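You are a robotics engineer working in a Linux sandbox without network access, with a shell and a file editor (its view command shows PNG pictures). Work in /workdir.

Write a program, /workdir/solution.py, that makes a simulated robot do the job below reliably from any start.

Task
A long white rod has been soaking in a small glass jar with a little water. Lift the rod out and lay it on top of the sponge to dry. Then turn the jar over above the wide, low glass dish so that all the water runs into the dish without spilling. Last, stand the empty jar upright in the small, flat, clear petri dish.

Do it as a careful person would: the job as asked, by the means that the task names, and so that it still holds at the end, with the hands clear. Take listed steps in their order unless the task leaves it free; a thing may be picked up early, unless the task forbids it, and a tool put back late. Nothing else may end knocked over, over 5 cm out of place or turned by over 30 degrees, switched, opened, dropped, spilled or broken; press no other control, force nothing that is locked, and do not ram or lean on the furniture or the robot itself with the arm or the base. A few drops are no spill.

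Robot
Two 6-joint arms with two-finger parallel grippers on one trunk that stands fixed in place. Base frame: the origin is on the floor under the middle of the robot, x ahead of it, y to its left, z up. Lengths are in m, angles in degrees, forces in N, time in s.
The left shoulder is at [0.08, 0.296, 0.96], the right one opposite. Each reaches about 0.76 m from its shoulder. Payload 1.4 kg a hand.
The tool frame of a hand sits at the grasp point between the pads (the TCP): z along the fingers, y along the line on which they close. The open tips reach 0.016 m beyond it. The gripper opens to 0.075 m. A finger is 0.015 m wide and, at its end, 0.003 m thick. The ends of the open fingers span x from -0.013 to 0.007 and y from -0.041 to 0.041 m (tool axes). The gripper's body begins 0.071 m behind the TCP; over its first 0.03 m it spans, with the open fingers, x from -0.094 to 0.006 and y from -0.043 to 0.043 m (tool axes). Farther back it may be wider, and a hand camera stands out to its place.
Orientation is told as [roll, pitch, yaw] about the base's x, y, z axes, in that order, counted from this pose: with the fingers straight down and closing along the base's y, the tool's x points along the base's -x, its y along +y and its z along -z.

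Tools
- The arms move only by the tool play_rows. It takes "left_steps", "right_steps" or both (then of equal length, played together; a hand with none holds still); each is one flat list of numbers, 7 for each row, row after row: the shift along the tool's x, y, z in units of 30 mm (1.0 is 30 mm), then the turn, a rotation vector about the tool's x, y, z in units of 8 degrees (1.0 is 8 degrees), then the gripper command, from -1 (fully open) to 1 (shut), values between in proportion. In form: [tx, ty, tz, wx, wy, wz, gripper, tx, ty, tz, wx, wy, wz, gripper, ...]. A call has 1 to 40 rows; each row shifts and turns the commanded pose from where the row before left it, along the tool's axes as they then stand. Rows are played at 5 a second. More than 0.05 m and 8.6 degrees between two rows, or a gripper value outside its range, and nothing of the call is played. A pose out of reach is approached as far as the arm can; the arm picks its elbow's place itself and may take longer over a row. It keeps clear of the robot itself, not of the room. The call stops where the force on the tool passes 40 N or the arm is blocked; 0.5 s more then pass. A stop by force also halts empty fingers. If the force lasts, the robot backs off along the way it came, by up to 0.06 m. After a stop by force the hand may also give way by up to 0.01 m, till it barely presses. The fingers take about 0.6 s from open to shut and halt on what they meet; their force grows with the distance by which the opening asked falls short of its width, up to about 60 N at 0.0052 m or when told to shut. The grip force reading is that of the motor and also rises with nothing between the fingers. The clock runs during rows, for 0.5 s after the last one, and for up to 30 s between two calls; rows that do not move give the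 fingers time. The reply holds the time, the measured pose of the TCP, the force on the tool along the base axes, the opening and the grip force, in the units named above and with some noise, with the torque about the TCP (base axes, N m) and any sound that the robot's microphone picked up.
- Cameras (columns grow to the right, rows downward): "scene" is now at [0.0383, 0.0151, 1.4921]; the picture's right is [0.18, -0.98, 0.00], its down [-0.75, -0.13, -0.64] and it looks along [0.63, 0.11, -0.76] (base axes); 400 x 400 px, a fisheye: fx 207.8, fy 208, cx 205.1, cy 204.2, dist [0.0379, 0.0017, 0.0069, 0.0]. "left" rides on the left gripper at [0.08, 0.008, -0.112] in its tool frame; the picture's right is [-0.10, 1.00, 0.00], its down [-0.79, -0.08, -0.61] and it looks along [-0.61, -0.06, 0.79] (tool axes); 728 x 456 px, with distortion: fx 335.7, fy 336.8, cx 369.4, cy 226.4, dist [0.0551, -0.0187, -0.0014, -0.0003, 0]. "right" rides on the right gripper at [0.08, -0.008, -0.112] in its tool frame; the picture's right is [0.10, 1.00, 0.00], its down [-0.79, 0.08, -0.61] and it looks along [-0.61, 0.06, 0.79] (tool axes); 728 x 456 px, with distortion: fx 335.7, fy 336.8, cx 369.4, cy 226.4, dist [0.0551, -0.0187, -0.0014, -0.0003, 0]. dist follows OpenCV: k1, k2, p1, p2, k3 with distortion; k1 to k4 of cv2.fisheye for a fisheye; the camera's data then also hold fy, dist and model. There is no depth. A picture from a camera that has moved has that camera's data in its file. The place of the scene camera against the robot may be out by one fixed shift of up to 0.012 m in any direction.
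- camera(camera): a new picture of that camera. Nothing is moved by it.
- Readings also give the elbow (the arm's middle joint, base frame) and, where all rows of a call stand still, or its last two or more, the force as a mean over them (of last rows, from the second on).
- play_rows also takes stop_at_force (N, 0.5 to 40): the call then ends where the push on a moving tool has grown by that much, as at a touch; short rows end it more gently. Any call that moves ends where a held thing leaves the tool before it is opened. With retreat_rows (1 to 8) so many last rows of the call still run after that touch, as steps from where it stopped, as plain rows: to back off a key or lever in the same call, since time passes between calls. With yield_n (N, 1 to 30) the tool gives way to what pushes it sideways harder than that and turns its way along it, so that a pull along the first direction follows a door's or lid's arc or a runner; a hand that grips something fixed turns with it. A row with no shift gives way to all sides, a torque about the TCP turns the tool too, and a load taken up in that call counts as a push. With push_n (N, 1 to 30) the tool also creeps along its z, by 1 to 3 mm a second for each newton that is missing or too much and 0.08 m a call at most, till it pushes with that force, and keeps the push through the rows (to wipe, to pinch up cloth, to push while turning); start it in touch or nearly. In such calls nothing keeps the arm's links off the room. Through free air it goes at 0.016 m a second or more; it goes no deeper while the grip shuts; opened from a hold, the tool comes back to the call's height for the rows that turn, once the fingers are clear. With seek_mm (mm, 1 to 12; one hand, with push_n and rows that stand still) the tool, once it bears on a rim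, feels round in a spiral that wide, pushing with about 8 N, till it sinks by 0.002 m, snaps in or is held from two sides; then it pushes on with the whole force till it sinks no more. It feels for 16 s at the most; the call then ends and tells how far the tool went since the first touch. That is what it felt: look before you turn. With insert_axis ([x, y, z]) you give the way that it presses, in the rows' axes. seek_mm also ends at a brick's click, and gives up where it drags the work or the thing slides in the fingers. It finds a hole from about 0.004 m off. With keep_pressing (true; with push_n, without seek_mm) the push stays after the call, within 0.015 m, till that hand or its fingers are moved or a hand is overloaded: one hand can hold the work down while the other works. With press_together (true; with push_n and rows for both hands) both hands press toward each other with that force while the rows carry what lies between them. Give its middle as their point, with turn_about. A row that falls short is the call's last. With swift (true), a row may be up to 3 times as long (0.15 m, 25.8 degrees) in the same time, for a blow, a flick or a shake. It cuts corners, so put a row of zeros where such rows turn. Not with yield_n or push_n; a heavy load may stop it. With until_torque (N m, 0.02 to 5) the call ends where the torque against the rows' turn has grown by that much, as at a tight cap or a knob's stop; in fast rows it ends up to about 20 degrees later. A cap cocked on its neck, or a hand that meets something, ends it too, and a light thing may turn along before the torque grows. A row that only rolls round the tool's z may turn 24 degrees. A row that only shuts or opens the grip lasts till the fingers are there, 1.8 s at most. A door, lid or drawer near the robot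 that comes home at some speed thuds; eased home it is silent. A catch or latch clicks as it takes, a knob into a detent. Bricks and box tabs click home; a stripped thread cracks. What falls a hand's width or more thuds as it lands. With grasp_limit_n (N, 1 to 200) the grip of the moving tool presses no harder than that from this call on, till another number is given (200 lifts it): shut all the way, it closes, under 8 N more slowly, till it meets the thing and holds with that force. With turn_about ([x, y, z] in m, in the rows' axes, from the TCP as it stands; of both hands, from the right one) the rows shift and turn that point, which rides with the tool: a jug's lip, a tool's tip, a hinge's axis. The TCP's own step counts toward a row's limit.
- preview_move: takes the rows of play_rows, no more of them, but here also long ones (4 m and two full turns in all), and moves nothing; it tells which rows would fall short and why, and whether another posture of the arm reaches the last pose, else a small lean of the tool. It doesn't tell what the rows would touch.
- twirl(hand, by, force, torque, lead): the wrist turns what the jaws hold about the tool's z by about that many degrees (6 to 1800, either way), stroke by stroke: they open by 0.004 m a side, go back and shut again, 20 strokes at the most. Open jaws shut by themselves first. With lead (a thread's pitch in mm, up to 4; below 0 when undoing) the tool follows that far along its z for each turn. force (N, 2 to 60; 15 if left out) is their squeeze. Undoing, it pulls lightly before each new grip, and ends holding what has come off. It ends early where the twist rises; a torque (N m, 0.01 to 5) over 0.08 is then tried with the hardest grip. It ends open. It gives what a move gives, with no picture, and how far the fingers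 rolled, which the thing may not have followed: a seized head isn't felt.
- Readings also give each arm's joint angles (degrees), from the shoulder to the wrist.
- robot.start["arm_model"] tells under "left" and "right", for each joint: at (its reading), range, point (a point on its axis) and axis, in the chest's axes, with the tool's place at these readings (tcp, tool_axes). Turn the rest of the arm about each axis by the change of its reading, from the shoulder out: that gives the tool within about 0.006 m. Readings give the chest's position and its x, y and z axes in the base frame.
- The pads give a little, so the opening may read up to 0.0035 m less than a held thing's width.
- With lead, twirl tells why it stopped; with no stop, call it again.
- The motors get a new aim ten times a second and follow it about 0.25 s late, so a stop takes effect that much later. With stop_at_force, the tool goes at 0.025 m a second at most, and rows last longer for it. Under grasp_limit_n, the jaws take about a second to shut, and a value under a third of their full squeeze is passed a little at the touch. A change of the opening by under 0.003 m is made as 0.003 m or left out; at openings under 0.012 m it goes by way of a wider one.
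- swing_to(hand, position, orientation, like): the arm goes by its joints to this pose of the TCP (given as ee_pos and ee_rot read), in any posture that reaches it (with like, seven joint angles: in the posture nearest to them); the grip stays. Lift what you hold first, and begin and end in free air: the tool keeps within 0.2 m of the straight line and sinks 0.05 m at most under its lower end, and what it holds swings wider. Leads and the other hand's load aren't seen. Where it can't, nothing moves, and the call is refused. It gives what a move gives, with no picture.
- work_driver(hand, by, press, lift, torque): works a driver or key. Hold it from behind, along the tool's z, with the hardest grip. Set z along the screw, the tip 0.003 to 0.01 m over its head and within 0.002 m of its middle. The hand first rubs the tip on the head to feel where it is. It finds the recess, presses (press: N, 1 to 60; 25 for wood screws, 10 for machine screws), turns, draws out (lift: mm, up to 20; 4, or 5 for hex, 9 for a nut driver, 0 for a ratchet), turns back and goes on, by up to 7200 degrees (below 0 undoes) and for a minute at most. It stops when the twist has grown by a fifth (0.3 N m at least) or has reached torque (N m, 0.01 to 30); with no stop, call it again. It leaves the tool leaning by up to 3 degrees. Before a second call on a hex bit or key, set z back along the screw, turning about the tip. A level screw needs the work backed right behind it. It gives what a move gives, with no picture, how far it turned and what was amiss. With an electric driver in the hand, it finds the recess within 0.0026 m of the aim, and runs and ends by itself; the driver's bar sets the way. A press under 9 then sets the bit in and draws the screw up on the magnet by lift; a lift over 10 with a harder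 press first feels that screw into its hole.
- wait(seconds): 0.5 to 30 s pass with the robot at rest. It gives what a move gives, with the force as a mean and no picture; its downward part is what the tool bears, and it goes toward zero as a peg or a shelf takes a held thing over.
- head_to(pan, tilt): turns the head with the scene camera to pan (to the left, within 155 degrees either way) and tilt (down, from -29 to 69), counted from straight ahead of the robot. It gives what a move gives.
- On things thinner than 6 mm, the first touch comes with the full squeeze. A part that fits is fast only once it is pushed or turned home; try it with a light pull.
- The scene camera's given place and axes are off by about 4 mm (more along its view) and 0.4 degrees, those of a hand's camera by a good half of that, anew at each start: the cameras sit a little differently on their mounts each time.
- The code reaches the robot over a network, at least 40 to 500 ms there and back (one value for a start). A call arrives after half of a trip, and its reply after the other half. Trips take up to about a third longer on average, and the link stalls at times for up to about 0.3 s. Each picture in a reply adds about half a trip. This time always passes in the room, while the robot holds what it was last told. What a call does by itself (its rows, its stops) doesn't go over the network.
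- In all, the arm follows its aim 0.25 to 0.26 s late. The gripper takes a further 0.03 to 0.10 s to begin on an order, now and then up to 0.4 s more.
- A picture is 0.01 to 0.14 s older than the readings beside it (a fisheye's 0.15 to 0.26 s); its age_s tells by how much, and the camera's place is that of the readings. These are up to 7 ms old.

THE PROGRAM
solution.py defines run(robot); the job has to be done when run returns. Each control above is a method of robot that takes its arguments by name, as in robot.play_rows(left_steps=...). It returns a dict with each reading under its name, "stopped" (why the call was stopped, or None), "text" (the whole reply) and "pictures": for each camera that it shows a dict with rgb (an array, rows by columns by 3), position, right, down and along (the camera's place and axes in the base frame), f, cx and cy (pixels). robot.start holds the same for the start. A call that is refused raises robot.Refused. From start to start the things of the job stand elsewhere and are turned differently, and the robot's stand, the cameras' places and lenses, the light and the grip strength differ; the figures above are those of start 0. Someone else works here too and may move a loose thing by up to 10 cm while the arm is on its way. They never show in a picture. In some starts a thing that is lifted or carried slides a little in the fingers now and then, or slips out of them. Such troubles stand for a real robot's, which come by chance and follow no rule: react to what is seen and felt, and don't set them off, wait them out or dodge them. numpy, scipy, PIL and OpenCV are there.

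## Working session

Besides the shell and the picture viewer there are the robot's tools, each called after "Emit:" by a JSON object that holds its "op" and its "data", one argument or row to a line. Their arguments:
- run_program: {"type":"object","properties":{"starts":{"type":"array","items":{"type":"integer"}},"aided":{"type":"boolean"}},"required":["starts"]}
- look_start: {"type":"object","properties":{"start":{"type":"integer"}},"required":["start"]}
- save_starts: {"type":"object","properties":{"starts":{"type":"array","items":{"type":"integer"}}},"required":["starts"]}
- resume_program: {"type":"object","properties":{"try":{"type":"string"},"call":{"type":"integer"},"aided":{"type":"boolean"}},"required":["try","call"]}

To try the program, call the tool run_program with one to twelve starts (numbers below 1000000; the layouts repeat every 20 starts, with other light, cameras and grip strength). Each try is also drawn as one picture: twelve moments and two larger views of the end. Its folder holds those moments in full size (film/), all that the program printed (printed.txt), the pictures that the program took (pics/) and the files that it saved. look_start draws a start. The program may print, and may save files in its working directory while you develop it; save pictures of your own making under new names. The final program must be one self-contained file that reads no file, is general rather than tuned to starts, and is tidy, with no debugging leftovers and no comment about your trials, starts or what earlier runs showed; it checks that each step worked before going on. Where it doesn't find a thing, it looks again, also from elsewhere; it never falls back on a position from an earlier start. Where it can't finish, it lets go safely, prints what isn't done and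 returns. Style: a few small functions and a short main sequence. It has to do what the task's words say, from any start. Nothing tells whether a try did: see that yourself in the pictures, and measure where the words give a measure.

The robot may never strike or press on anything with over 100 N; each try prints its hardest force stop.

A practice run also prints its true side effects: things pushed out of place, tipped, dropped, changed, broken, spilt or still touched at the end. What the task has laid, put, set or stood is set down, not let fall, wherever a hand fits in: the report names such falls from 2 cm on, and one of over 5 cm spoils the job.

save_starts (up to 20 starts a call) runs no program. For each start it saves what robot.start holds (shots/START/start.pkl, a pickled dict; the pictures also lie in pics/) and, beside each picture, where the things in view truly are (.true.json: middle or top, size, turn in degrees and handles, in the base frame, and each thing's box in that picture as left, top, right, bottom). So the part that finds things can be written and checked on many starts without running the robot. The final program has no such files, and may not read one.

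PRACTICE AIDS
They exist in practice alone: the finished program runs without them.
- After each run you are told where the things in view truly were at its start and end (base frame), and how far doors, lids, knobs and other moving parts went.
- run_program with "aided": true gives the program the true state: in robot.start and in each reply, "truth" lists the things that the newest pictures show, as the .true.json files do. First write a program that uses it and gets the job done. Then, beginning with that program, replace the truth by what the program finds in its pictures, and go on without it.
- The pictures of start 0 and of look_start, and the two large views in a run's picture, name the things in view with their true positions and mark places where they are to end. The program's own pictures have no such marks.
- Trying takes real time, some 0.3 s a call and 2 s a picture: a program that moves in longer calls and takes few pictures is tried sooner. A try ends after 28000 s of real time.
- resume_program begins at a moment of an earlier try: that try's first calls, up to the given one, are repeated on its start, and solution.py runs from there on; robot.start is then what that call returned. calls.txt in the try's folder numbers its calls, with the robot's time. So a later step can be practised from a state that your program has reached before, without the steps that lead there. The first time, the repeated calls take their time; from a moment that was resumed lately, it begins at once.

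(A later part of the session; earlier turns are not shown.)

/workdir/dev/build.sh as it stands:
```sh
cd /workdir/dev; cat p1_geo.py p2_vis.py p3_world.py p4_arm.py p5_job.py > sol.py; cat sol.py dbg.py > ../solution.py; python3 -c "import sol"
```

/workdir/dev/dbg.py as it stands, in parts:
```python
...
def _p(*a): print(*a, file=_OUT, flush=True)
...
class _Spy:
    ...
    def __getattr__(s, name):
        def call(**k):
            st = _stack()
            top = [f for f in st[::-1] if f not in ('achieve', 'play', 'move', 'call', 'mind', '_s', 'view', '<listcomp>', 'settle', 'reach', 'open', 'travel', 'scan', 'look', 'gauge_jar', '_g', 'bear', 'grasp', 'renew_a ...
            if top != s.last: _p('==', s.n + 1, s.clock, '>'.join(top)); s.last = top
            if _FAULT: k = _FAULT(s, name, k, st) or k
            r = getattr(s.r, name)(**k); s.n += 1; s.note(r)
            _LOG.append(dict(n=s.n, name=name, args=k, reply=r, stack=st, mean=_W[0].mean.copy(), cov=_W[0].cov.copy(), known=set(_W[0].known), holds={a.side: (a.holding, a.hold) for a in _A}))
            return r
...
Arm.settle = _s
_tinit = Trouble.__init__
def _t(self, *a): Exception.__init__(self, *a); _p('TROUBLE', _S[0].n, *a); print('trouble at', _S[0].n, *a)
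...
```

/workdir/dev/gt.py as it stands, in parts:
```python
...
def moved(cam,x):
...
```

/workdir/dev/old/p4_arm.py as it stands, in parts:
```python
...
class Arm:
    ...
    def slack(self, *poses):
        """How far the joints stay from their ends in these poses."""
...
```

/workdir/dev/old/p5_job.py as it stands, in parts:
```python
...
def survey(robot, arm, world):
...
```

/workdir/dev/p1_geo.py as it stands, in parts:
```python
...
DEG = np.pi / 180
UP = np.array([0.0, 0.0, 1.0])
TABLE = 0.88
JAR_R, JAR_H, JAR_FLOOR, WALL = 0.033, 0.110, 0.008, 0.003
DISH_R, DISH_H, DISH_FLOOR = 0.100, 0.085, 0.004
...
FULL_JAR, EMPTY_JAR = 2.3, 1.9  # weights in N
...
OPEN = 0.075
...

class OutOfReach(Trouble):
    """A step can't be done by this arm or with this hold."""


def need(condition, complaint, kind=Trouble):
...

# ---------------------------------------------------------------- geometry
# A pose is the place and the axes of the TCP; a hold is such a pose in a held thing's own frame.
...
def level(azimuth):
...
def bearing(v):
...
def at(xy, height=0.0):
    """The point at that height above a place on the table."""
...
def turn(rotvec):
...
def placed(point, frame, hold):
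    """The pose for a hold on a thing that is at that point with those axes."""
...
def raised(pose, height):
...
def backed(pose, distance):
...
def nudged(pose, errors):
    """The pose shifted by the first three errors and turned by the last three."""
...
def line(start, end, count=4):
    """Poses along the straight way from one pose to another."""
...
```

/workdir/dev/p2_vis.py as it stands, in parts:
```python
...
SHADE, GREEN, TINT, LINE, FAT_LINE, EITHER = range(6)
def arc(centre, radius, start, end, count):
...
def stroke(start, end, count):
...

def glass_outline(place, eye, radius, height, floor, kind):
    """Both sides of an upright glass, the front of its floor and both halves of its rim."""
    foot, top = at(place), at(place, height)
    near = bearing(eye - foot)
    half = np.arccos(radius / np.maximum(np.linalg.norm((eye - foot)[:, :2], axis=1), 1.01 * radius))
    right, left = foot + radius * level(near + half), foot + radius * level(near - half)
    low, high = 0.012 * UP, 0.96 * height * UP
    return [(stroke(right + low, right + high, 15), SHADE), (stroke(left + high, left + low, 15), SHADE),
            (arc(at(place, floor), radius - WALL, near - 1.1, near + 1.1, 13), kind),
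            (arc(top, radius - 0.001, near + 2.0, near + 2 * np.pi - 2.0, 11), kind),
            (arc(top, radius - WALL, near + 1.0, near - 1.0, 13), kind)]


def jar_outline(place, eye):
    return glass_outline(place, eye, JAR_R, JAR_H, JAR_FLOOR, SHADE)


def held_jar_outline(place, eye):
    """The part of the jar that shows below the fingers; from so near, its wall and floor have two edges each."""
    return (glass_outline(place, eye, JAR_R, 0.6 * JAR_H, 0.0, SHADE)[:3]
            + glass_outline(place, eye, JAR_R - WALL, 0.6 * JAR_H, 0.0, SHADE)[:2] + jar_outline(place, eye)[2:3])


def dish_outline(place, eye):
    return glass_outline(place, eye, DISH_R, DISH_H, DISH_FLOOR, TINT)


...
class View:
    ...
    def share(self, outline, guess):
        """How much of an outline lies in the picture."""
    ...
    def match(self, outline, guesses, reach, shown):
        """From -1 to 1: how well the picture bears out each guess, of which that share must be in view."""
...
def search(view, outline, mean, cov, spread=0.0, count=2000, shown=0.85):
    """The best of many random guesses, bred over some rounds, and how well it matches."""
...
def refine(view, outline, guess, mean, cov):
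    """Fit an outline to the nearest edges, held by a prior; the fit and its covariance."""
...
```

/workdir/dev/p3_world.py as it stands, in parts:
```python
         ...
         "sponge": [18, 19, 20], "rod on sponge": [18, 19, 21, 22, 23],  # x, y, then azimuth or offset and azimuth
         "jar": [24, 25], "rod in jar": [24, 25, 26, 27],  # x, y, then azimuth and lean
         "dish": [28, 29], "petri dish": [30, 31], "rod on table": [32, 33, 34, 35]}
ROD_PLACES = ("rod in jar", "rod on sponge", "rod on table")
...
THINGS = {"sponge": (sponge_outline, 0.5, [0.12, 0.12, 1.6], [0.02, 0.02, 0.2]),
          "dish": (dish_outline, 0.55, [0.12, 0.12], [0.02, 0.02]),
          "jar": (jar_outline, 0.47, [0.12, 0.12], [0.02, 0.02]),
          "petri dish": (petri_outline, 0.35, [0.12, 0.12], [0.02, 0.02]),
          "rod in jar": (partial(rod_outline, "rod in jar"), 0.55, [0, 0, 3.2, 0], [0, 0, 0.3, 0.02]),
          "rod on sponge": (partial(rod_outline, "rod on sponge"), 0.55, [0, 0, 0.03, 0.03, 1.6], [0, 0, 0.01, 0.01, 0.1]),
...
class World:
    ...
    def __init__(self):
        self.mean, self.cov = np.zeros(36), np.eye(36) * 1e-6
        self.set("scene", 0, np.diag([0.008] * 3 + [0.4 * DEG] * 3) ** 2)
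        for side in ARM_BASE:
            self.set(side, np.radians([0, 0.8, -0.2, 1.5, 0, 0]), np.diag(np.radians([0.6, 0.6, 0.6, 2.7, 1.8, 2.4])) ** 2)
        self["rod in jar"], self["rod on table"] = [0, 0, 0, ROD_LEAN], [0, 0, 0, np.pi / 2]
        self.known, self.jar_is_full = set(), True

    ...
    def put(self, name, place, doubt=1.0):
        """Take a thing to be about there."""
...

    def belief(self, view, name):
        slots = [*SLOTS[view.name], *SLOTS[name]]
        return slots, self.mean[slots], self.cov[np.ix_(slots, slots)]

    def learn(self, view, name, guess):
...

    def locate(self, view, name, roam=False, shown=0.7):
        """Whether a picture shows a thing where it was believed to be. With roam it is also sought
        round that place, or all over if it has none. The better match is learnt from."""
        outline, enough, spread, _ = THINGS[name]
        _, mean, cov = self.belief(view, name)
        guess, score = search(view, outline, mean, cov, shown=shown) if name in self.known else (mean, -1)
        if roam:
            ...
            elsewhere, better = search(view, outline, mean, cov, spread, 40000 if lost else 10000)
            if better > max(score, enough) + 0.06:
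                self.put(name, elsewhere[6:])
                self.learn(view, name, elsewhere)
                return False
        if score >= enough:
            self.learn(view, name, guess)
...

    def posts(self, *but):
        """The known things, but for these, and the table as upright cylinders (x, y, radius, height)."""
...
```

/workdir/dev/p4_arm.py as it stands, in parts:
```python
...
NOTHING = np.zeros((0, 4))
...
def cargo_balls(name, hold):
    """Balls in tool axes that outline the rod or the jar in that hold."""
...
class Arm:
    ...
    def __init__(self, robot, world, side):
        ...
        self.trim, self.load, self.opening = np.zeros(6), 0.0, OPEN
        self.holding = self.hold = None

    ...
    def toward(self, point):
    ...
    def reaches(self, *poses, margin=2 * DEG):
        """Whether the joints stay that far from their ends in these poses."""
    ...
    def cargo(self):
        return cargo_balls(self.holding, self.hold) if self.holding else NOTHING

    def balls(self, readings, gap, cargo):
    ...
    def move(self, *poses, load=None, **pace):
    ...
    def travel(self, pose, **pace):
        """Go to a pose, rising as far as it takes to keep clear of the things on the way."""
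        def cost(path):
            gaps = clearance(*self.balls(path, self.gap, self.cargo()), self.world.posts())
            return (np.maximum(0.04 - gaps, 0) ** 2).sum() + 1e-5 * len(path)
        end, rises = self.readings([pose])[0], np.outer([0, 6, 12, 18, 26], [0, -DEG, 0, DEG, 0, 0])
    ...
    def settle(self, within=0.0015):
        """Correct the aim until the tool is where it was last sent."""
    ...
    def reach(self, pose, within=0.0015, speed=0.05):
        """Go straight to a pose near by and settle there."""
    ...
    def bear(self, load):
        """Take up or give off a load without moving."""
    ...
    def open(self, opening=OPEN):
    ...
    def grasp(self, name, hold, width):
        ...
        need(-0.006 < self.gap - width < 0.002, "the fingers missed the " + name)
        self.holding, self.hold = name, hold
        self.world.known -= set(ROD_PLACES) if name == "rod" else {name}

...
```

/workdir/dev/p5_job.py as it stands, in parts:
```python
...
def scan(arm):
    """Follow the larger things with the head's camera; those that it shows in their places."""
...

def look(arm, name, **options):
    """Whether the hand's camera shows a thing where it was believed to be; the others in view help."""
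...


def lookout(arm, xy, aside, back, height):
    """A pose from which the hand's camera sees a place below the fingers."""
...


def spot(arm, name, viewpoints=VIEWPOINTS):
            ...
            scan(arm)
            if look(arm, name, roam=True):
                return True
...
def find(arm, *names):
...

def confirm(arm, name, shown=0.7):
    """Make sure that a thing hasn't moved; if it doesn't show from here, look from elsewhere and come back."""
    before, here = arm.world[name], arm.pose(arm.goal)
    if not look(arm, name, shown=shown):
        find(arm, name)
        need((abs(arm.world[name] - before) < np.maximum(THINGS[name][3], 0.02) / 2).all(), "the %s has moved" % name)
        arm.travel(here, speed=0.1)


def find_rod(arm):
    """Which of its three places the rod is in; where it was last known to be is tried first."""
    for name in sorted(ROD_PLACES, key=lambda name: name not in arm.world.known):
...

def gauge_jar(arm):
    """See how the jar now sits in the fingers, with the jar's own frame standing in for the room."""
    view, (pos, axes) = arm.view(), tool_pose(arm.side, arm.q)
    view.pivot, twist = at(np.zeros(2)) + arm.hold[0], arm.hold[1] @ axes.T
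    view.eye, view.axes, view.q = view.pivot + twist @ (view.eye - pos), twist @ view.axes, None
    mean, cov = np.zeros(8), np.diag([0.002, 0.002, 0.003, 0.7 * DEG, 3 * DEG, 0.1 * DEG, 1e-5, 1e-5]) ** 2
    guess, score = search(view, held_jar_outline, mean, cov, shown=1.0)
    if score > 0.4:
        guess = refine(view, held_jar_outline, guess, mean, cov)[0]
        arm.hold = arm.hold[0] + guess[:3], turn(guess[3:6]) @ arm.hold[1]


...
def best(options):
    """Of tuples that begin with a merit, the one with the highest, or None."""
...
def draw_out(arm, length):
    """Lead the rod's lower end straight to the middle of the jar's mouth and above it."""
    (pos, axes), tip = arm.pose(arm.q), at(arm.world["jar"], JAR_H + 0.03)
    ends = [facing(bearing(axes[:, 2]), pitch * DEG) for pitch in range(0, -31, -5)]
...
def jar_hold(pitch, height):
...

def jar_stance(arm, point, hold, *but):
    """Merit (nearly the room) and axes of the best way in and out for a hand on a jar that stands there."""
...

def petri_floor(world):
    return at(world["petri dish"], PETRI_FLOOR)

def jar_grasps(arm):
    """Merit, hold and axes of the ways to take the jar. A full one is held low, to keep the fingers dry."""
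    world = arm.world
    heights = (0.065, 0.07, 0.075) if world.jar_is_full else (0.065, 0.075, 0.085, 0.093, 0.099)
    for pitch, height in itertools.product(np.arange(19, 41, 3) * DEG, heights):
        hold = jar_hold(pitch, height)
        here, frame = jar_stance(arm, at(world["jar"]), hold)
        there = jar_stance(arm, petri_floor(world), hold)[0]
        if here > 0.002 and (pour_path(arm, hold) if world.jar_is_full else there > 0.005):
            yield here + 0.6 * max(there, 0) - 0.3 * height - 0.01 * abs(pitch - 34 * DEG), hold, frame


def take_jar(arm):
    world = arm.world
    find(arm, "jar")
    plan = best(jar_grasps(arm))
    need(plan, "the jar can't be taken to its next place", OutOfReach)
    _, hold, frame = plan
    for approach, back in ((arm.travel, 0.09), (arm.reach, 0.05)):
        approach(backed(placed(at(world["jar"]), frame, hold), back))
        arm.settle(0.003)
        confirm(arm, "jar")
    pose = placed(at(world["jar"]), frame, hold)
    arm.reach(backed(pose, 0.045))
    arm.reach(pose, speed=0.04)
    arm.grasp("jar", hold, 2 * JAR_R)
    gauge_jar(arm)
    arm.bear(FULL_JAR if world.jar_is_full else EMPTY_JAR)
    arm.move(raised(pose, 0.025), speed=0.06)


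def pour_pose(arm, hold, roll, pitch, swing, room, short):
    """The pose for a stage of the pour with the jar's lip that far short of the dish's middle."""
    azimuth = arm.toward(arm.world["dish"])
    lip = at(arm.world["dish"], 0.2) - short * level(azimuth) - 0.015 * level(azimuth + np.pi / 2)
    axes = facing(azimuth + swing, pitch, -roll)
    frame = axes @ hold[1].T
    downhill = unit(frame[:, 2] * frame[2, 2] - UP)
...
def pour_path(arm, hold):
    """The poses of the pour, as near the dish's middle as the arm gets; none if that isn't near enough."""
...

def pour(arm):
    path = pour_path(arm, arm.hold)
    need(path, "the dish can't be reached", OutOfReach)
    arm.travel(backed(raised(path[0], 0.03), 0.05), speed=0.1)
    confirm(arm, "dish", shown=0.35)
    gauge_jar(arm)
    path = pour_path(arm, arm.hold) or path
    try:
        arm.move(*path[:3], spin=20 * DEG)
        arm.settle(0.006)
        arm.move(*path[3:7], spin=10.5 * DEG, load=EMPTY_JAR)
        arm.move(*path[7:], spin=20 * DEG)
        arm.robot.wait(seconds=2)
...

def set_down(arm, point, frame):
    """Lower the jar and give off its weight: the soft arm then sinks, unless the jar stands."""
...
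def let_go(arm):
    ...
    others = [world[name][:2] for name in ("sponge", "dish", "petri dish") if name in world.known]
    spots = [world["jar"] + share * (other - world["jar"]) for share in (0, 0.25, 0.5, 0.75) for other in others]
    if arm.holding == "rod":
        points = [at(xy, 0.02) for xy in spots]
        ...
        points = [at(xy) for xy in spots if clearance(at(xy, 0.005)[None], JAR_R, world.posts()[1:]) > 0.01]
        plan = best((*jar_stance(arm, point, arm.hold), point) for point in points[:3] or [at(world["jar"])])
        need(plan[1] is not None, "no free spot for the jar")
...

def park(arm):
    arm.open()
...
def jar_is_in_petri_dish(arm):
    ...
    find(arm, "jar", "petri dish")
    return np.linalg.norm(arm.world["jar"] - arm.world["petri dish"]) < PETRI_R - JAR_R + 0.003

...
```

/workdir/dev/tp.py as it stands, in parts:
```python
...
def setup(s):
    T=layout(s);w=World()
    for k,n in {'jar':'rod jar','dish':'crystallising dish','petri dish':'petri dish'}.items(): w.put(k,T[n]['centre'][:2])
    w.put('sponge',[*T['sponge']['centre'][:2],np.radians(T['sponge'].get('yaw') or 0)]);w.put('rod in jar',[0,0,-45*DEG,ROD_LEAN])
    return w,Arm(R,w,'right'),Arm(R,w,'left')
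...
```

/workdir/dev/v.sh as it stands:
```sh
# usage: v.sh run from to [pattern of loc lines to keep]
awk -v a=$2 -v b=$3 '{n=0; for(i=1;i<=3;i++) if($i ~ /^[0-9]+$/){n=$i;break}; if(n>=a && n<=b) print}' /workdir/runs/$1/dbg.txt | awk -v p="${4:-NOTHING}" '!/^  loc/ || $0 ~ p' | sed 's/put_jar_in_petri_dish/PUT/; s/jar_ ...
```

```bash
cd /workdir/dev; cp -r . /tmp/dev_bak1 2>/dev/null; python3 - <<'E'
import re
def sub(f,a,b,n=1):
    s=open(f).read(); assert s.count(a)>=1,(f,a); assert n!=1 or s.count(a)==1,(f,a,s.count(a)); open(f,'w').write(s.replace(a,b))
for f in ('p1_geo.py','p5_job.py'): sub(f,'OutOfReach','Impasse',0)
sub('p2_vis.py','''def glass_outline(place, eye, radius, height, floor, kind):
    """Both sides of an upright glass, the front of its floor and both halves of its rim."""
    foot, top = at(place), at(place, height)
    near = bearing(eye - foot)
    half = np.arccos(radius / np.maximum(np.linalg.norm((eye - foot)[:, :2], axis=1), 1.01 * radius))
    right, left = foot + radius * level(near + half), foot + radius * level(near - half)
    low, high = 0.012 * UP, 0.96 * height * UP
    return [(stroke(right + low, right + high, 15), SHADE), (stroke(left + high, left + low, 15), SHADE),
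            (arc(at(place, floor), radius - WALL, near - 1.1, near + 1.1, 13), kind),
            (arc(top, radius - 0.001, near + 2.0, near + 2 * np.pi - 2.0, 11), kind),
            (arc(top, radius - WALL, near + 1.0, near - 1.0, 13), kind)]


def jar_outline(place, eye):
    return glass_outline(place, eye, JAR_R, JAR_H, JAR_FLOOR, SHADE)


def held_jar_outline(place, eye):
    """The part of the jar that shows below the fingers; from so near, its wall and floor have two edges each."""
    return (glass_outline(place, eye, JAR_R, 0.6 * JAR_H, 0.0, SHADE)[:3]
            + glass_outline(place, eye, JAR_R - WALL, 0.6 * JAR_H, 0.0, SHADE)[:2] + jar_outline(place, eye)[2:3])


def dish_outline(place, eye):
    return glass_outline(place, eye, DISH_R, DISH_H, DISH_FLOOR, TINT)
''','''def flanks(foot, eye, radius, low, high):
    """Both sides of an upright cylinder between two heights."""
    near = bearing(eye - foot)
    half = np.arccos(radius / np.maximum(np.linalg.norm((eye - foot)[:, :2], axis=1), 1.01 * radius))
    right, left = foot + radius * level(near + half), foot + radius * level(near - half)
    return [(stroke(right + low * UP, right + high * UP, 15), SHADE),
            (stroke(left + high * UP, left + low * UP, 15), SHADE)]


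def glass_outline(foot, eye, radius, height, floor, kind):
    """Both sides of an upright glass, the front of its floor and both halves of its rim."""
    top, near = foot + height * UP, bearing(eye - foot)
    return flanks(foot, eye, radius, 0.012, 0.96 * height) + [
        (arc(foot + floor * UP, radius - WALL, near - 1.1, near + 1.1, 13), kind),
        (arc(top, radius - 0.001, near + 2.0, near + 2 * np.pi - 2.0, 11), kind),
        (arc(top, radius - WALL, near + 1.0, near - 1.0, 13), kind)]


def jar_outline(place, eye):
    return glass_outline(at(place, place[:, 2]), eye, JAR_R, JAR_H, JAR_FLOOR, SHADE)


def held_jar_outline(height, place, eye):
    """The jar below fingers that hold it at that height; from so near, its wall and floor have two edges each."""
    near, span = bearing(eye - at(place)), (max(height - 0.062, 0.012), height - 0.004)
    return (flanks(at(place), eye, JAR_R, *span) + flanks(at(place), eye, JAR_R - WALL, *span)
            + [(arc(at(place, z), JAR_R - WALL, near - 1.1, near + 1.1, 13), SHADE) for z in (0.0, JAR_FLOOR)])


def dish_outline(place, eye):
    return glass_outline(at(place), eye, DISH_R, DISH_H, DISH_FLOOR, TINT)
''')
sub('p3_world.py','''         "jar": [24, 25], "rod in jar": [24, 25, 26, 27],  # x, y, then azimuth and lean
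         "dish": [28, 29], "petri dish": [30, 31], "rod on table": [32, 33, 34, 35]}''','''         "jar": [24, 25, 26], "rod in jar": [24, 25, 27, 28],  # x, y, then height or azimuth and lean
         "dish": [29, 30], "petri dish": [31, 32], "rod on table": [33, 34, 35, 36]}''')
sub('p3_world.py','''          "jar": (jar_outline, 0.47, [0.12, 0.12], [0.02, 0.02]),''','''          "jar": (jar_outline, 0.44, [0.12, 0.12, 0], [0.02, 0.02, 0]),''')
sub('p3_world.py','np.zeros(36), np.eye(36) * 1e-6','np.zeros(37), np.eye(37) * 1e-6')
sub('p3_world.py','''    def belief(self''','''    def is_near(self, name, place):
        return name in self.known and (abs(self[name] - place) < np.maximum(THINGS[name][3], 0.02) / 2).all()

    def belief(self''')
sub('p3_world.py','''            if better > max(score, enough) + 0.06:
                self.put(name, elsewhere[6:])
                self.learn(view, name, elsewhere)
                return False
''','''            if better > max(score + 0.06, enough + 0.08):
                agrees = self.is_near(name, elsewhere[6:])
                self.put(name, elsewhere[6:])
                self.learn(view, name, elsewhere)
                return agrees
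''')
sub('p3_world.py','''    def locate(self''','''    def is_in_view(self, view, name):
        return view.share(THINGS[name][0], self.belief(view, name)[1]) > 0.35

    def locate(self''')
sub('p4_arm.py','''        return cargo_balls(self.holding, self.hold) if self.holding else NOTHING
''','''        """Balls for what is held; the jar may slide down until the fingers are at its rim."""
        if self.holding == "jar":
            return np.vstack([cargo_balls("jar", raised(self.hold, slide)) for slide in (0, JAR_H - self.hold[0][2])])
        return cargo_balls("rod", self.hold) if self.holding else NOTHING
''')
sub('p4_arm.py','np.maximum(0.04 - gaps, 0)','np.maximum(0.035 - gaps, 0)')
sub('p4_arm.py','self.holding = self.hold = None','self.holding = self.hold = self.first_gap = None')
sub('p4_arm.py','self.holding, self.hold = name, hold\n','self.holding, self.hold, self.first_gap = name, hold, self.gap\n')
s=open('p5_job.py').read()
def cut(a,b,new):
    global s
    i=s.index(a);j=s.index(b,i);s=s[:i]+new+s[j:]
cut('def look(arm','def lookout','''def survey(arm, name):
    """A picture of the hand's camera for a look at one thing; the others in it show the arm's error."""
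    view = arm.view()
    for other in THINGS:
        if other != name and other in arm.world.known and other not in ROD_PLACES:
            arm.world.locate(view, other)
    return view


''')
s=s.replace('if look(arm, name, roam=True):','if world.locate(survey(arm, name), name, roam=True):')
cut('def confirm','def find_rod','''def confirm(arm, name, shown=0.7):
    """Make sure that a thing hasn't moved; if it doesn't show where it should, look from elsewhere and come back."""
    world, view = arm.world, survey(arm, name)
    before, here = world[name], arm.pose(arm.goal)
    if world.is_in_view(view, name) and not world.locate(view, name, shown=shown):
        find(arm, name)
        need(world.is_near(name, before), "the %s has moved" % name)
        arm.travel(here, speed=0.1)


''')
cut('def gauge_jar','# ------','''def gauge_jar(arm):
    """See how the jar now sits in the fingers, with the jar's own frame standing in for the room."""
    view, outline = arm.view(), partial(held_jar_outline, arm.hold[0][2])
    view.carrier = partial(nudged, placed(at(np.zeros(2)), np.eye(3), arm.hold))
    mean, cov = np.zeros(8), np.diag([0.002, 0.002, 0.003, 0.7 * DEG, 3 * DEG, 0.1 * DEG, 1e-5, 1e-5]) ** 2
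    guess, score = search(view, outline, mean, cov, shown=1.0)
    if score > max(0.4, view.match(outline, mean[None], 1.5, 1.0)[0] + 0.05):
        arm.hold = nudged(arm.hold, refine(view, outline, guess, mean, cov)[0][:6])


''')
s=s.replace('at(arm.world["jar"], JAR_H + 0.03)','at(arm.world["jar"], JAR_H + 0.04)')
cut('def jar_stance','def petri_floor','''def jar_stance(arm, point, hold, slack=0.0):
    """Merit (nearly the room) and axes of the best way in and out for a hand on a jar that stands there.
    The arm may fall short of it by slack."""
    options, point = [(-1.0, None)], point - slack * level(arm.toward(point))
    for swing in np.arange(-30, 31, 5) * DEG:
        frame = turn((arm.toward(point) + swing) * UP)
        way = [backed(placed(point, frame, hold), back) for back in (0, 0.03, 0.06)]
        if arm.reaches(*way, raised(way[0], 0.02), margin=DEG):
            options.append((min(arm.room(way, arm.world.posts("jar"), OPEN), 0.016) - 0.008 * abs(swing), frame))
    return best(options)


def jar_foot(world):
    return at(world["jar"], world["jar"][2])


''')
cut('def jar_grasps','def pour_pose','''def jar_grasps(arm):
    """Merit, hold and axes of the ways to take the jar. A low hold leaves it way to slide and the fingers dry."""
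    world = arm.world
    heights = (0.065, 0.07, 0.075) if world.jar_is_full else (0.065, 0.075, 0.085, 0.093)
    for pitch, height in itertools.product(np.arange(19, 41, 3) * DEG, heights):
        hold = jar_hold(pitch, height)
        here, frame = jar_stance(arm, jar_foot(world), hold)
        there = jar_stance(arm, petri_floor(world), hold, slack=-0.002)[0]
        if here > 0.002 and (pour_path(arm, hold) if world.jar_is_full else there > 0.002):
            yield here + 0.6 * max(there, 0) - 0.4 * height - 0.01 * abs(pitch - 34 * DEG), hold, frame


def take_jar(arm):
    world = arm.world
    find(arm, "jar")
    plan = best(jar_grasps(arm))
    need(plan, "the jar can't be taken to its next place", Impasse)
    _, hold, frame = plan
    for approach, back in ((arm.travel, 0.09), (arm.reach, 0.05)):
        approach(backed(placed(jar_foot(world), frame, hold), back))
        arm.settle(0.003)
        confirm(arm, "jar")
    pose = placed(jar_foot(world), frame, hold)
    arm.reach(backed(pose, 0.045))
    arm.reach(pose, speed=0.04)
    arm.grasp("jar", hold, 2 * JAR_R)
    gauge_jar(arm)
    arm.bear(FULL_JAR if world.jar_is_full else EMPTY_JAR)
    arm.move(raised(pose, 0.025), speed=0.06)


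def check_grip(arm):
    """The fingers close further as the jar's rim slides between their pads."""
    need(arm.gap > arm.first_gap - 0.0006, "the jar is sliding out of the fingers", Impasse)


''')
cut('def pour(arm)','    try:','''def pour(arm):
    check_grip(arm)
    path = pour_path(arm, arm.hold)
    need(path, "the dish can't be reached", Impasse)
    arm.travel(backed(raised(path[0], 0.03), 0.05), speed=0.1)
    if "dish" not in scan(arm):
        find(arm, "dish")
        return
    arm.world.locate(arm.view(), "dish", shown=0.35)
    check_grip(arm)
    path = pour_path(arm, arm.hold) or path
''')
cut('def set_down','# ------','''def lower(arm, point, frame, height):
    """Lower the jar in steps to that height above a point; whether it got there. If the soft arm
    stays behind, the jar has landed, so it hangs lower than was thought."""
    start, end = arm.pose(arm.goal), raised(placed(point, frame, arm.hold), height)
    for pose in line(start, end, int(np.linalg.norm(end[0] - start[0]) / 0.008) + 1):
        arm.move(pose, speed=0.03)
        above = arm.pose(arm.q)[0][2] - end[0][2]
        if above - (pose[0][2] - end[0][2]) > 0.006:
            arm.hold = raised(arm.hold, above + height)
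            return False
    return True


def hover(arm, point, frame):
    """Bring the jar to just above a point, from high enough for one that has slid."""
    arm.travel(raised(placed(point, frame, arm.hold), JAR_H - arm.hold[0][2] + 0.025), speed=0.1)
    arm.settle(0.002)
    lower(arm, point, frame, 0.025)


def set_down(arm, point, frame):
    """Give off the jar's weight: the soft arm then sinks, unless the jar stands. Then let go and back off."""
    pose, weight = placed(point, frame, arm.hold), arm.load
    for _ in range(4):
        arm.bear(weight)
        arm.move(pose, speed=0.015)
        height = arm.pose(arm.q)[0][2]
        arm.bear(0.0)
        sunk = height - arm.pose(arm.q)[0][2]
        if sunk < 0.009:
            break
        pose = raised(pose, -sunk)
    need(sunk < 0.009, "the jar didn't come to stand")
    pos, axes = arm.pose(arm.q)
    arm.open()
    arm.world["jar"] = *(pos - axes @ arm.hold[1].T @ arm.hold[0])[:2], point[2] - TABLE
    arm.world.put("jar", arm.world["jar"], doubt=0.3)
    arm.move(*line((pos, axes), backed((pos, axes), 0.08)), speed=0.06)


def stand_jar(arm):
    world = arm.world

    def stance():
        room, frame = jar_stance(arm, petri_floor(world), arm.hold, slack=0.006)
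        need(room > -0.002, "the petri dish can't be reached", Impasse)
        return frame

    def above(height):
        return raised(placed(petri_floor(world), frame, arm.hold), height)
    stance()
    find(arm, "petri dish")
    frame = stance()
    hover(arm, petri_floor(world), frame)
    for _ in range(2):
        for back in (0.05, 0.0):
            arm.reach(backed(above(0.025), back), within=0.003)
            confirm(arm, "petri dish", shown=0.4)
        gauge_jar(arm)
        arm.reach(above(0.02))
        if lower(arm, petri_floor(world), frame, 0.002):
            break
    set_down(arm, petri_floor(world), frame)


''')
cut('    spots = [world["jar"] + share','    if arm.holding == "rod"','''    home = world["jar"][:2]
    spots = [home + share * (other - home) for share in (0, 0.25, 0.5, 0.75) for other in others]
''')
cut('        plan = best((*jar_stance','def park','''        _, frame, point = best((*jar_stance(arm, point, arm.hold, slack=0.01), point) for point in points[:3] or [at(home)])
        need(frame is not None, "no free spot for the jar")
        hover(arm, point, frame)
        lower(arm, point, frame, 0.002)
        set_down(arm, point, frame)


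''')
s=s.replace('np.linalg.norm(arm.world["jar"] - arm.world["petri dish"])','np.linalg.norm(arm.world["jar"][:2] - arm.world["petri dish"])')
open('p5_job.py','w').write(s)
sub('dbg.py',"'_g', 'bear'","'_g', 'survey', 'bear'")
sub('dbg.py',"_tinit = Trouble","""_lower = lower
def lower(arm, point, frame, height):
    n = len(_LOG); z = []; mv = arm.move
    def m(pose, **k):
        mv(pose, **k); z.append(((arm.pose(arm.q)[0] - pose[0]) @ frame * 1000).round(1)[[0, 2]].tolist())
    arm.move = m
    try: r = _lower(arm, point, frame, height)
    finally: del arm.move
    _p('  lower', n, r, z, 'hold z %.1f' % (arm.hold[0][2] * 1000))
    return r
_tinit = Trouble""")
E
grep -n 'world\["jar"\]' p5_job.py; sed -i "s/{'jar':'rod jar','dish'/{'dish'/; s/^    w.put('sponge'/    w.put('jar',[*T['rod jar']['centre'][:2],0]);w.put('sponge'/" tp.py; sh build.sh; python3 tp.py 2 3 8 17
```

```text
134:    (pos, axes), tip = arm.pose(arm.q), at(arm.world["jar"], JAR_H + 0.04)
215:    return at(world["jar"], world["jar"][2])
342:    arm.world["jar"] = *(pos - axes @ arm.hold[1].T @ arm.hold[0])[:2], point[2] - TABLE
343:    arm.world.put("jar", arm.world["jar"], doubt=0.3)
378:    home = world["jar"][:2]
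425:    return np.linalg.norm(arm.world["jar"][:2] - arm.world["petri dish"]) < PETRI_R - JAR_R + 0.003
2 rod [ 20  36  77 -15   3  23] lay m1.9 az-50 [  27   35   76   48    4 -102] | right p40 h0.065 sw-0 here 16 there -1000 n10 | left p37 h0.075 sw5 here 8 there -1000 n9 | right p25 h0.093 sw-15 here 14 there 7 4s
3 rod [22 49 55 -6  1 24] lay m2.4 az-40 [  35   39   70   44    6 -103] | right none | left p34 h0.065 sw0 here 16 there -1000 n9 | right p28 h0.093 sw0 here 16 there 16 3s
8 rod [17 42 65 -6  1 23] lay m2.9 az-50 [ 33  39  68  50   2 -97] | right p37 h0.070 sw0 here 16 there 16 n10 2s
17 rod [ 26  43  67 -15   3  24] lay m2.6 az-50 [ 44  47  56  55  -2 -86] | right p34 h0.070 sw0 here 11 there 16 n10 1s
```

```bash
cd /workdir/dev; python3 - <<'E'
s=open('p5_job.py').read()
def cut(a,b,new):
    global s
    i=s.index(a);j=s.index(b,i);s=s[:i]+new+s[j:]
cut('def confirm','def find_rod','''def look_again(arm, name):
    """Look for a thing from elsewhere and come back, unless it has moved."""
    before, here = arm.world[name], arm.pose(arm.goal)
    find(arm, name)
    need(arm.world.is_near(name, before), "the %s has moved" % name)
    arm.travel(here, speed=0.1)


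def confirm(arm, name, shown=0.7):
    """Make sure that a thing is where it was believed to be, if that place is in view."""
    view = survey(arm, name)
    if arm.world.is_in_view(view, name) and not arm.world.locate(view, name, shown=shown):
        look_again(arm, name)


''')
s=s.replace('''        find(arm, "dish")
        return
    arm.world.locate(arm.view(), "dish", shown=0.35)
''','''        look_again(arm, "dish")
''')
open('p5_job.py','w').write(s)
E
sh build.sh
```

```text
(no output)
```

Emit:
{"op": "run_program", "data": {
  "starts": [2,3,5,8,17,10],
  "aided": true
}}

```text
start 2: the program ran to its end; ended at 488 s after 165 calls; force stops 0; side effects: none; picture: runs/031_start2/film.png
truly, at the start (base frame, m): white stirring rod middle [0.651, -0.029, 0.98], turned -45.0 degrees; sponge middle [0.583, -0.146, 0.896]; rod jar middle [0.636, -0.014, 0.935], turned -45.0 degrees; crystallising dish middle [0.583, 0.156, 0.922], turned -42.0 degrees; petri dish middle [0.728, -0.108, 0.887], turned 132.0 degrees; lab wipes box middle [0.545, 0.468, 1.051], turned -56.0 degrees; masking tape roll middle [0.771, -0.255, 0.904], turned -45.0 degrees
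truly, at the end (base frame, m): white stirring rod middle [0.586, -0.145, 0.916], turned 32.0 degrees; sponge middle [0.584, -0.147, 0.896]; rod jar middle [0.64, -0.014, 0.935], turned -47.0 degrees; crystallising dish middle [0.583, 0.156, 0.922], turned -42.0 degrees; petri dish middle [0.728, -0.108, 0.887], turned 132.0 degrees; lab wipes box middle [0.545, 0.468, 1.051], turned -56.0 degrees
trouble at 74 the petri dish can't be reached
trouble at 97 the jar can't be taken to its next place
trouble at 107 the jar can't be taken to its next place
trouble at 117 the jar can't be taken to its next place
trouble at 127 the jar can't be taken to its next place
trouble at 137 the jar can't be taken to its next place
trouble at 147 the jar can't be taken to its next place
trouble at 157 the jar can't be taken to its next place
trouble at 164 the jar can't be taken to its next place
Not done: stand the jar in the petri dish; see that the rod still lies on the sponge (the jar can't be taken to its next place).

start 3: the program ran to its end; ended at 611 s after 224 calls; force stops 0; side effects: none; picture: runs/031_start3/film.png
truly, at the start (base frame, m): white stirring rod middle [0.686, 0.007, 0.98], turned -45.0 degrees; sponge middle [0.584, -0.048, 0.896]; rod jar middle [0.672, 0.021, 0.935], turned -45.0 degrees; crystallising dish middle [0.658, 0.223, 0.922], turned 50.0 degrees; petri dish middle [0.627, -0.176, 0.887], turned 38.0 degrees; lab wipes box middle [0.581, 0.504, 1.051], turned -56.0 degrees; masking tape roll middle [0.806, -0.22, 0.904], turned -45.0 degrees
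truly, at the end (base frame, m): white stirring rod middle [0.589, -0.049, 0.916], turned 40.0 degrees; sponge middle [0.584, -0.048, 0.896]; rod jar middle [0.621, -0.18, 0.939], turned -61.0 degrees; crystallising dish middle [0.658, 0.223, 0.922], turned 50.0 degrees; petri dish middle [0.627, -0.177, 0.887], turned 37.0 degrees; lab wipes box middle [0.581, 0.504, 1.051], turned -56.0 degrees
trouble at 52 the jar can't be taken to its next place
trouble at 75 the petri dish can't be reached
trouble at 103 the jar can't be taken to its next place

start 5: the program ran to its end; ended at 273 s after 112 calls; force stops 0; side effects: none; picture: runs/031_start5/film.png
truly, at the start (base frame, m): white stirring rod middle [0.651, -0.029, 0.98], turned -45.0 degrees; sponge middle [0.515, -0.084, 0.896]; rod jar middle [0.636, -0.014, 0.935], turned -45.0 degrees; crystallising dish middle [0.602, 0.195, 0.922], turned -37.0 degrees; petri dish middle [0.632, -0.16, 0.887], turned -132.0 degrees; lab wipes box middle [0.545, 0.468, 1.051], turned -56.0 degrees; masking tape roll middle [0.771, -0.255, 0.904], turned -45.0 degrees
truly, at the end (base frame, m): white stirring rod middle [0.515, -0.084, 0.916], turned -169.0 degrees; sponge middle [0.515, -0.084, 0.896]; rod jar middle [0.63, -0.161, 0.939], turned -59.0 degrees; crystallising dish middle [0.602, 0.195, 0.922], turned -37.0 degrees; petri dish middle [0.633, -0.16, 0.887], turned -132.0 degrees; lab wipes box middle [0.545, 0.468, 1.051], turned -56.0 degrees
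truly, parts that move: grey spray bottle trigger turns from 0 (shut) to 20 (open) degrees: -0 at the start, -0 to -0 on the way, -0 at the end

start 8: the program ran to its end; ended at 284 s after 113 calls; force stops 0; side effects: none; picture: runs/031_start8/film.png
truly, at the start (base frame, m): white stirring rod middle [0.686, -0.064, 0.98], turned -45.0 degrees; sponge middle [0.576, -0.098, 0.896]; rod jar middle [0.672, -0.049, 0.935], turned -45.0 degrees; crystallising dish middle [0.63, 0.125, 0.922], turned 48.0 degrees; petri dish middle [0.634, -0.247, 0.887], turned -110.0 degrees; lab wipes box middle [0.581, 0.433, 1.051], turned -56.0 degrees; masking tape roll middle [0.806, -0.29, 0.904], turned -45.0 degrees
truly, at the end (base frame, m): white stirring rod middle [0.572, -0.092, 0.916], turned -174.0 degrees; sponge middle [0.576, -0.098, 0.896]; rod jar middle [0.632, -0.249, 0.939], turned -62.0 degrees; crystallising dish middle [0.63, 0.125, 0.922], turned 47.0 degrees; petri dish middle [0.634, -0.247, 0.887], turned -110.0 degrees; lab wipes box middle [0.581, 0.433, 1.051], turned -56.0 degrees

start 17: the program ran to its end; ended at 518 s after 201 calls; force stops 0; side effects: none; picture: runs/031_start17/film.png
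truly, at the start (base frame, m): white stirring rod middle [0.651, 0.042, 0.98], turned -45.0 degrees; sponge middle [0.535, -0.008, 0.896]; rod jar middle [0.636, 0.057, 0.935], turned -45.0 degrees; crystallising dish middle [0.562, 0.251, 0.922], turned -45.0 degrees; petri dish middle [0.574, -0.164, 0.887], turned 51.0 degrees; lab wipes box middle [0.545, 0.539, 1.051], turned -56.0 degrees; masking tape roll middle [0.771, -0.184, 0.904], turned -45.0 degrees; yellow spray bottle middle [0.715, -0.571, 1.06], turned -10.0 degrees
truly, at the end (base frame, m): white stirring rod middle [0.539, -0.012, 0.916], turned 38.0 degrees; sponge middle [0.535, -0.008, 0.896]; rod jar middle [0.573, -0.16, 0.939], turned -65.0 degrees; crystallising dish middle [0.562, 0.251, 0.922], turned -45.0 degrees; petri dish middle [0.577, -0.165, 0.887], turned 50.0 degrees; lab wipes box middle [0.545, 0.539, 1.051], turned -56.0 degrees
trouble at 77 the jar can't be taken to its next place
trouble at 174 the petri dish can't be reached

start 10: the program ran to its end; ended at 270 s after 108 calls; force stops 0; side effects: none; picture: runs/031_start10/film.png
truly, at the start (base frame, m): white stirring rod middle [0.651, -0.029, 0.98], turned -45.0 degrees; sponge middle [0.479, 0.039, 0.896]; rod jar middle [0.636, -0.014, 0.935], turned -45.0 degrees; crystallising dish middle [0.605, 0.185, 0.922], turned 124.0 degrees; petri dish middle [0.566, -0.086, 0.887], turned 60.0 degrees; lab wipes box middle [0.545, 0.468, 1.051], turned -56.0 degrees; masking tape roll middle [0.771, -0.255, 0.904], turned -45.0 degrees
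truly, at the end (base frame, m): white stirring rod middle [0.478, 0.037, 0.916], turned 50.0 degrees; sponge middle [0.479, 0.039, 0.896]; rod jar middle [0.565, -0.088, 0.939], turned -50.0 degrees; crystallising dish middle [0.605, 0.185, 0.922], turned 124.0 degrees; petri dish middle [0.566, -0.086, 0.887], turned 60.0 degrees; lab wipes box middle [0.545, 0.468, 1.051], turned -56.0 degrees
```

```bash
cd /workdir/dev; sh v.sh 031_start2 0 100 "(right (petri|rod))" | cut -c1-230 | grep -v settle; grep -h "lower " ../runs/031_*/dbg.txt | tr -d ' '
```

```text
== 1 0.0 
== 3 1.4 find>spot
 loc 8 right petri dish JUMP [0.74] [ 0.739 -0.107] [11. 1.]
 loc 11 right petri dish OK [0.69, 0.69] [ 0.737 -0.109] [ 9. -1.]
 loc 14 right petri dish OK [0.64] [ 0.735 -0.109] [ 7. -1.]
 loc 17 right petri dish OK [0.62] [ 0.735 -0.109] [ 7. -1.]
== 18 40.2 rod_is_drying>find_rod>spot
 loc 20 right petri dish OK [0.68] [ 0.735 -0.109] [ 7. -1.]
 loc 20 right rod in jar JUMP [0.96] [ 0.645 -0.015 -0.784 0.463] 
 loc 23 right petri dish OK [0.67] [ 0.736 -0.11 ] [ 8. -2.]
 loc 23 right rod in jar OK [0.95, 0.95] [ 0.645 -0.015 -0.789 0.461] 
== 24 54.5 dry_rod>take_rod
 loc 25 right petri dish -- [-0.0] [ 0.736 -0.11 ] [ 8. -2.]
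 loc 25 right rod in jar OK [0.79] [ 0.645 -0.015 -0.788 0.46 ] 
 loc 30 right petri dish -- [-0.0] [ 0.736 -0.109] [ 8. -1.]
 loc 30 right rod in jar OK [0.75] [ 0.645 -0.015 -0.788 0.46 ] 
== 36 85.2 dry_rod>take_rod>draw_out
 ~ 36 ring rod [0.638, -0.017, 1.119] tilt 2
== 37 89.8 dry_rod>lay_rod
 ~ 38 ring rod [0.596, -0.238, 1.033] tilt 89
 loc 39 right petri dish OK [0.53] [ 0.736 -0.109] [ 8. -1.]
 ~ 40 ring rod [0.587, -0.148, 1.008] tilt 86
 ~ 41 ring rod [0.587, -0.148, 0.932] tilt 86
 ~ 42 ring rod [0.589, -0.147, 0.936] tilt 86
 loc 43 right petri dish -- [-0.0] [ 0.735 -0.11 ] [ 7. -2.]
== 44 109.1 dry_rod>lay_rod>release_rod
 ~ 44 ring rod [0.588, -0.147, 0.917] tilt 86
 ~ 46 ring rod [0.586, -0.145, 0.916] tilt 90
== 49 122.9 rod_is_drying>find_rod>spot
 loc 52 right petri dish OK [0.51] [ 0.736 -0.11 ] [ 8. -2.]
 loc 52 right rod on sponge OK [0.81, 0.8] [ 0.591 -0.147 0.001 -0. -1.021] 
== 53 130.6 empty_jar>take_jar>find>spot
 loc 55 right petri dish OK [0.68] [ 0.736 -0.11 ] [ 8. -2.]
== 56 138.3 empty_jar>take_jar
 loc 57 right petri dish OK [0.64] [ 0.736 -0.11 ] [ 8. -2.]
 loc 61 right petri dish OK [0.53] [ 0.736 -0.11 ] [ 8. -2.]
 ~ 64 rod jar [0.637, -0.019, 0.935] tilt 0
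 gauge 65 [0.79] None hold [ 1.8 1.6 62.1] pitch 36.7 roll 0.4 jar at [ 0.646 -0.017 0.935] tilt 0.7
 ~ 67 rod jar [0.637, -0.019, 0.961] tilt 0
== 68 172.6 empty_jar>pour
 ~ 68 rod jar [0.521, 0.078, 1.11] tilt 6
 ~ 70 rod jar [0.625, 0.105, 1.06] tilt 46
 ~ 71 rod jar [0.65, 0.131, 1.049] tilt 96
 ~ 72 rod jar [0.616, 0.146, 1.134] tilt 136
 ~ 74 rod jar [0.556, 0.105, 1.055] tilt 9
TROUBLE 74 the petri dish can't be reached
== 75 210.2 let_go>hover
 ~ 75 rod jar [0.634, -0.016, 1.0] tilt 3
== 76 217.4 let_go>hover>lower>lower>m
 ~ 76 rod jar [0.636, -0.016, 0.983] tilt 3
 ~ 77 rod jar [0.636, -0.016, 0.97] tilt 2
 ~ 78 rod jar [0.636, -0.017, 0.972] tilt 3
 ~ 79 rod jar [0.636, -0.016, 0.956] tilt 2
 ~ 80 rod jar [0.637, -0.017, 0.95] tilt 3
 ~ 81 rod jar [0.638, -0.017, 0.945] tilt 3
 lower 75 True [[0.3, -9.3], [-0.2, -14.1], [-0.7, -5.2], [-0.5, -12.6], [-0.4, -10.9], [-0.4, -8.2]] hold z 62.1
== 82 233.7 let_go>lower>lower>m
 ~ 82 rod jar [0.638, -0.016, 0.941] tilt 3
 ~ 83 rod jar [0.642, -0.015, 0.937] tilt 4
 lower 81 False [[-0.3, -3.9], [3.8, -0.9], [4.8, 6.9]] hold z 70.9
== 85 241.7 let_go>set_down
 ~ 85 rod jar [0.637, -0.017, 0.937] tilt 3
 ~ 87 rod jar [0.64, -0.014, 0.935] tilt 0
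== 89 253.4 IS_IN>find>spot
 loc 91 right petri dish OK [0.65] [ 0.735 -0.11 ] [ 7. -2.]
 loc 94 right petri dish OK [0.58, 0.58] [ 0.735 -0.11 ] [ 7. -2.]
== 95 265.4 PUT>take_jar>find>spot
 loc 97 right petri dish OK [0.65] [ 0.735 -0.11 ] [ 7. -2.]
TROUBLE 97 the jar can't be taken to its next place
== 98 273.4 park
== 99 284.3 IS_IN>find>spot
lower78True[[-0.0,-0.4],[0.1,-0.6],[-1.0,-0.5],[-0.3,2.0],[-0.8,3.0],[-1.1,5.0]]holdz68.1
lower91True[[0.0,4.5],[-0.4,3.6],[0.1,4.7]]holdz67.7
lower111True[[-0.5,3.1],[-0.2,2.0],[0.2,1.6],[-0.1,3.7],[0.8,1.6]]holdz68.3
lower123True[[-0.2,-4.3],[-0.7,-3.7],[0.4,-5.7]]holdz69.3
lower175True[[0.2,0.4],[0.2,-6.2],[-0.7,-5.7],[-1.0,-8.9],[-0.7,-5.2],[-1.9,3.8]]holdz65.8
lower181True[[-0.5,-4.3],[0.6,-2.2],[3.2,4.8]]holdz65.8
lower75True[[0.3,-9.3],[-0.2,-14.1],[-0.7,-5.2],[-0.5,-12.6],[-0.4,-10.9],[-0.4,-8.2]]holdz62.1
lower81False[[-0.3,-3.9],[3.8,-0.9],[4.8,6.9]]holdz70.9
lower80True[[0.3,3.8],[1.2,-1.5],[1.1,-3.7],[0.4,-4.5],[0.5,-4.4],[1.6,-2.5],[0.8,-7.7]]holdz61.6
lower87True[[1.3,-6.0],[1.1,-4.6],[3.4,1.7]]holdz61.6
lower129True[[-0.1,2.3],[-0.3,4.2],[-0.3,3.8],[-0.1,4.6]]holdz83.1
lower140True[[0.3,2.6],[0.5,4.9],[0.3,4.8]]holdz83.2
lower194True[[1.0,0.1],[0.5,-2.5],[1.1,-2.5],[0.8,-1.9],[0.7,-1.3],[1.1,3.8]]holdz68.2
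lower207True[[0.3,0.5],[0.2,2.7],[0.2,4.7]]holdz67.5
lower80True[[0.6,-5.2],[1.2,-3.6],[0.8,-6.2],[0.4,-3.1],[0.6,-3.9],[0.1,-2.5]]holdz62.3
lower95True[[0.3,2.1],[0.3,4.2],[1.0,5.3]]holdz57.0
lower80True[[0.9,0.8],[0.5,-2.5],[1.0,-1.2],[0.5,-0.5],[0.4,-1.6],[0.5,-0.2]]holdz69.4
lower96True[[1.1,2.7],[1.1,2.8],[0.3,0.8]]holdz68.3
```

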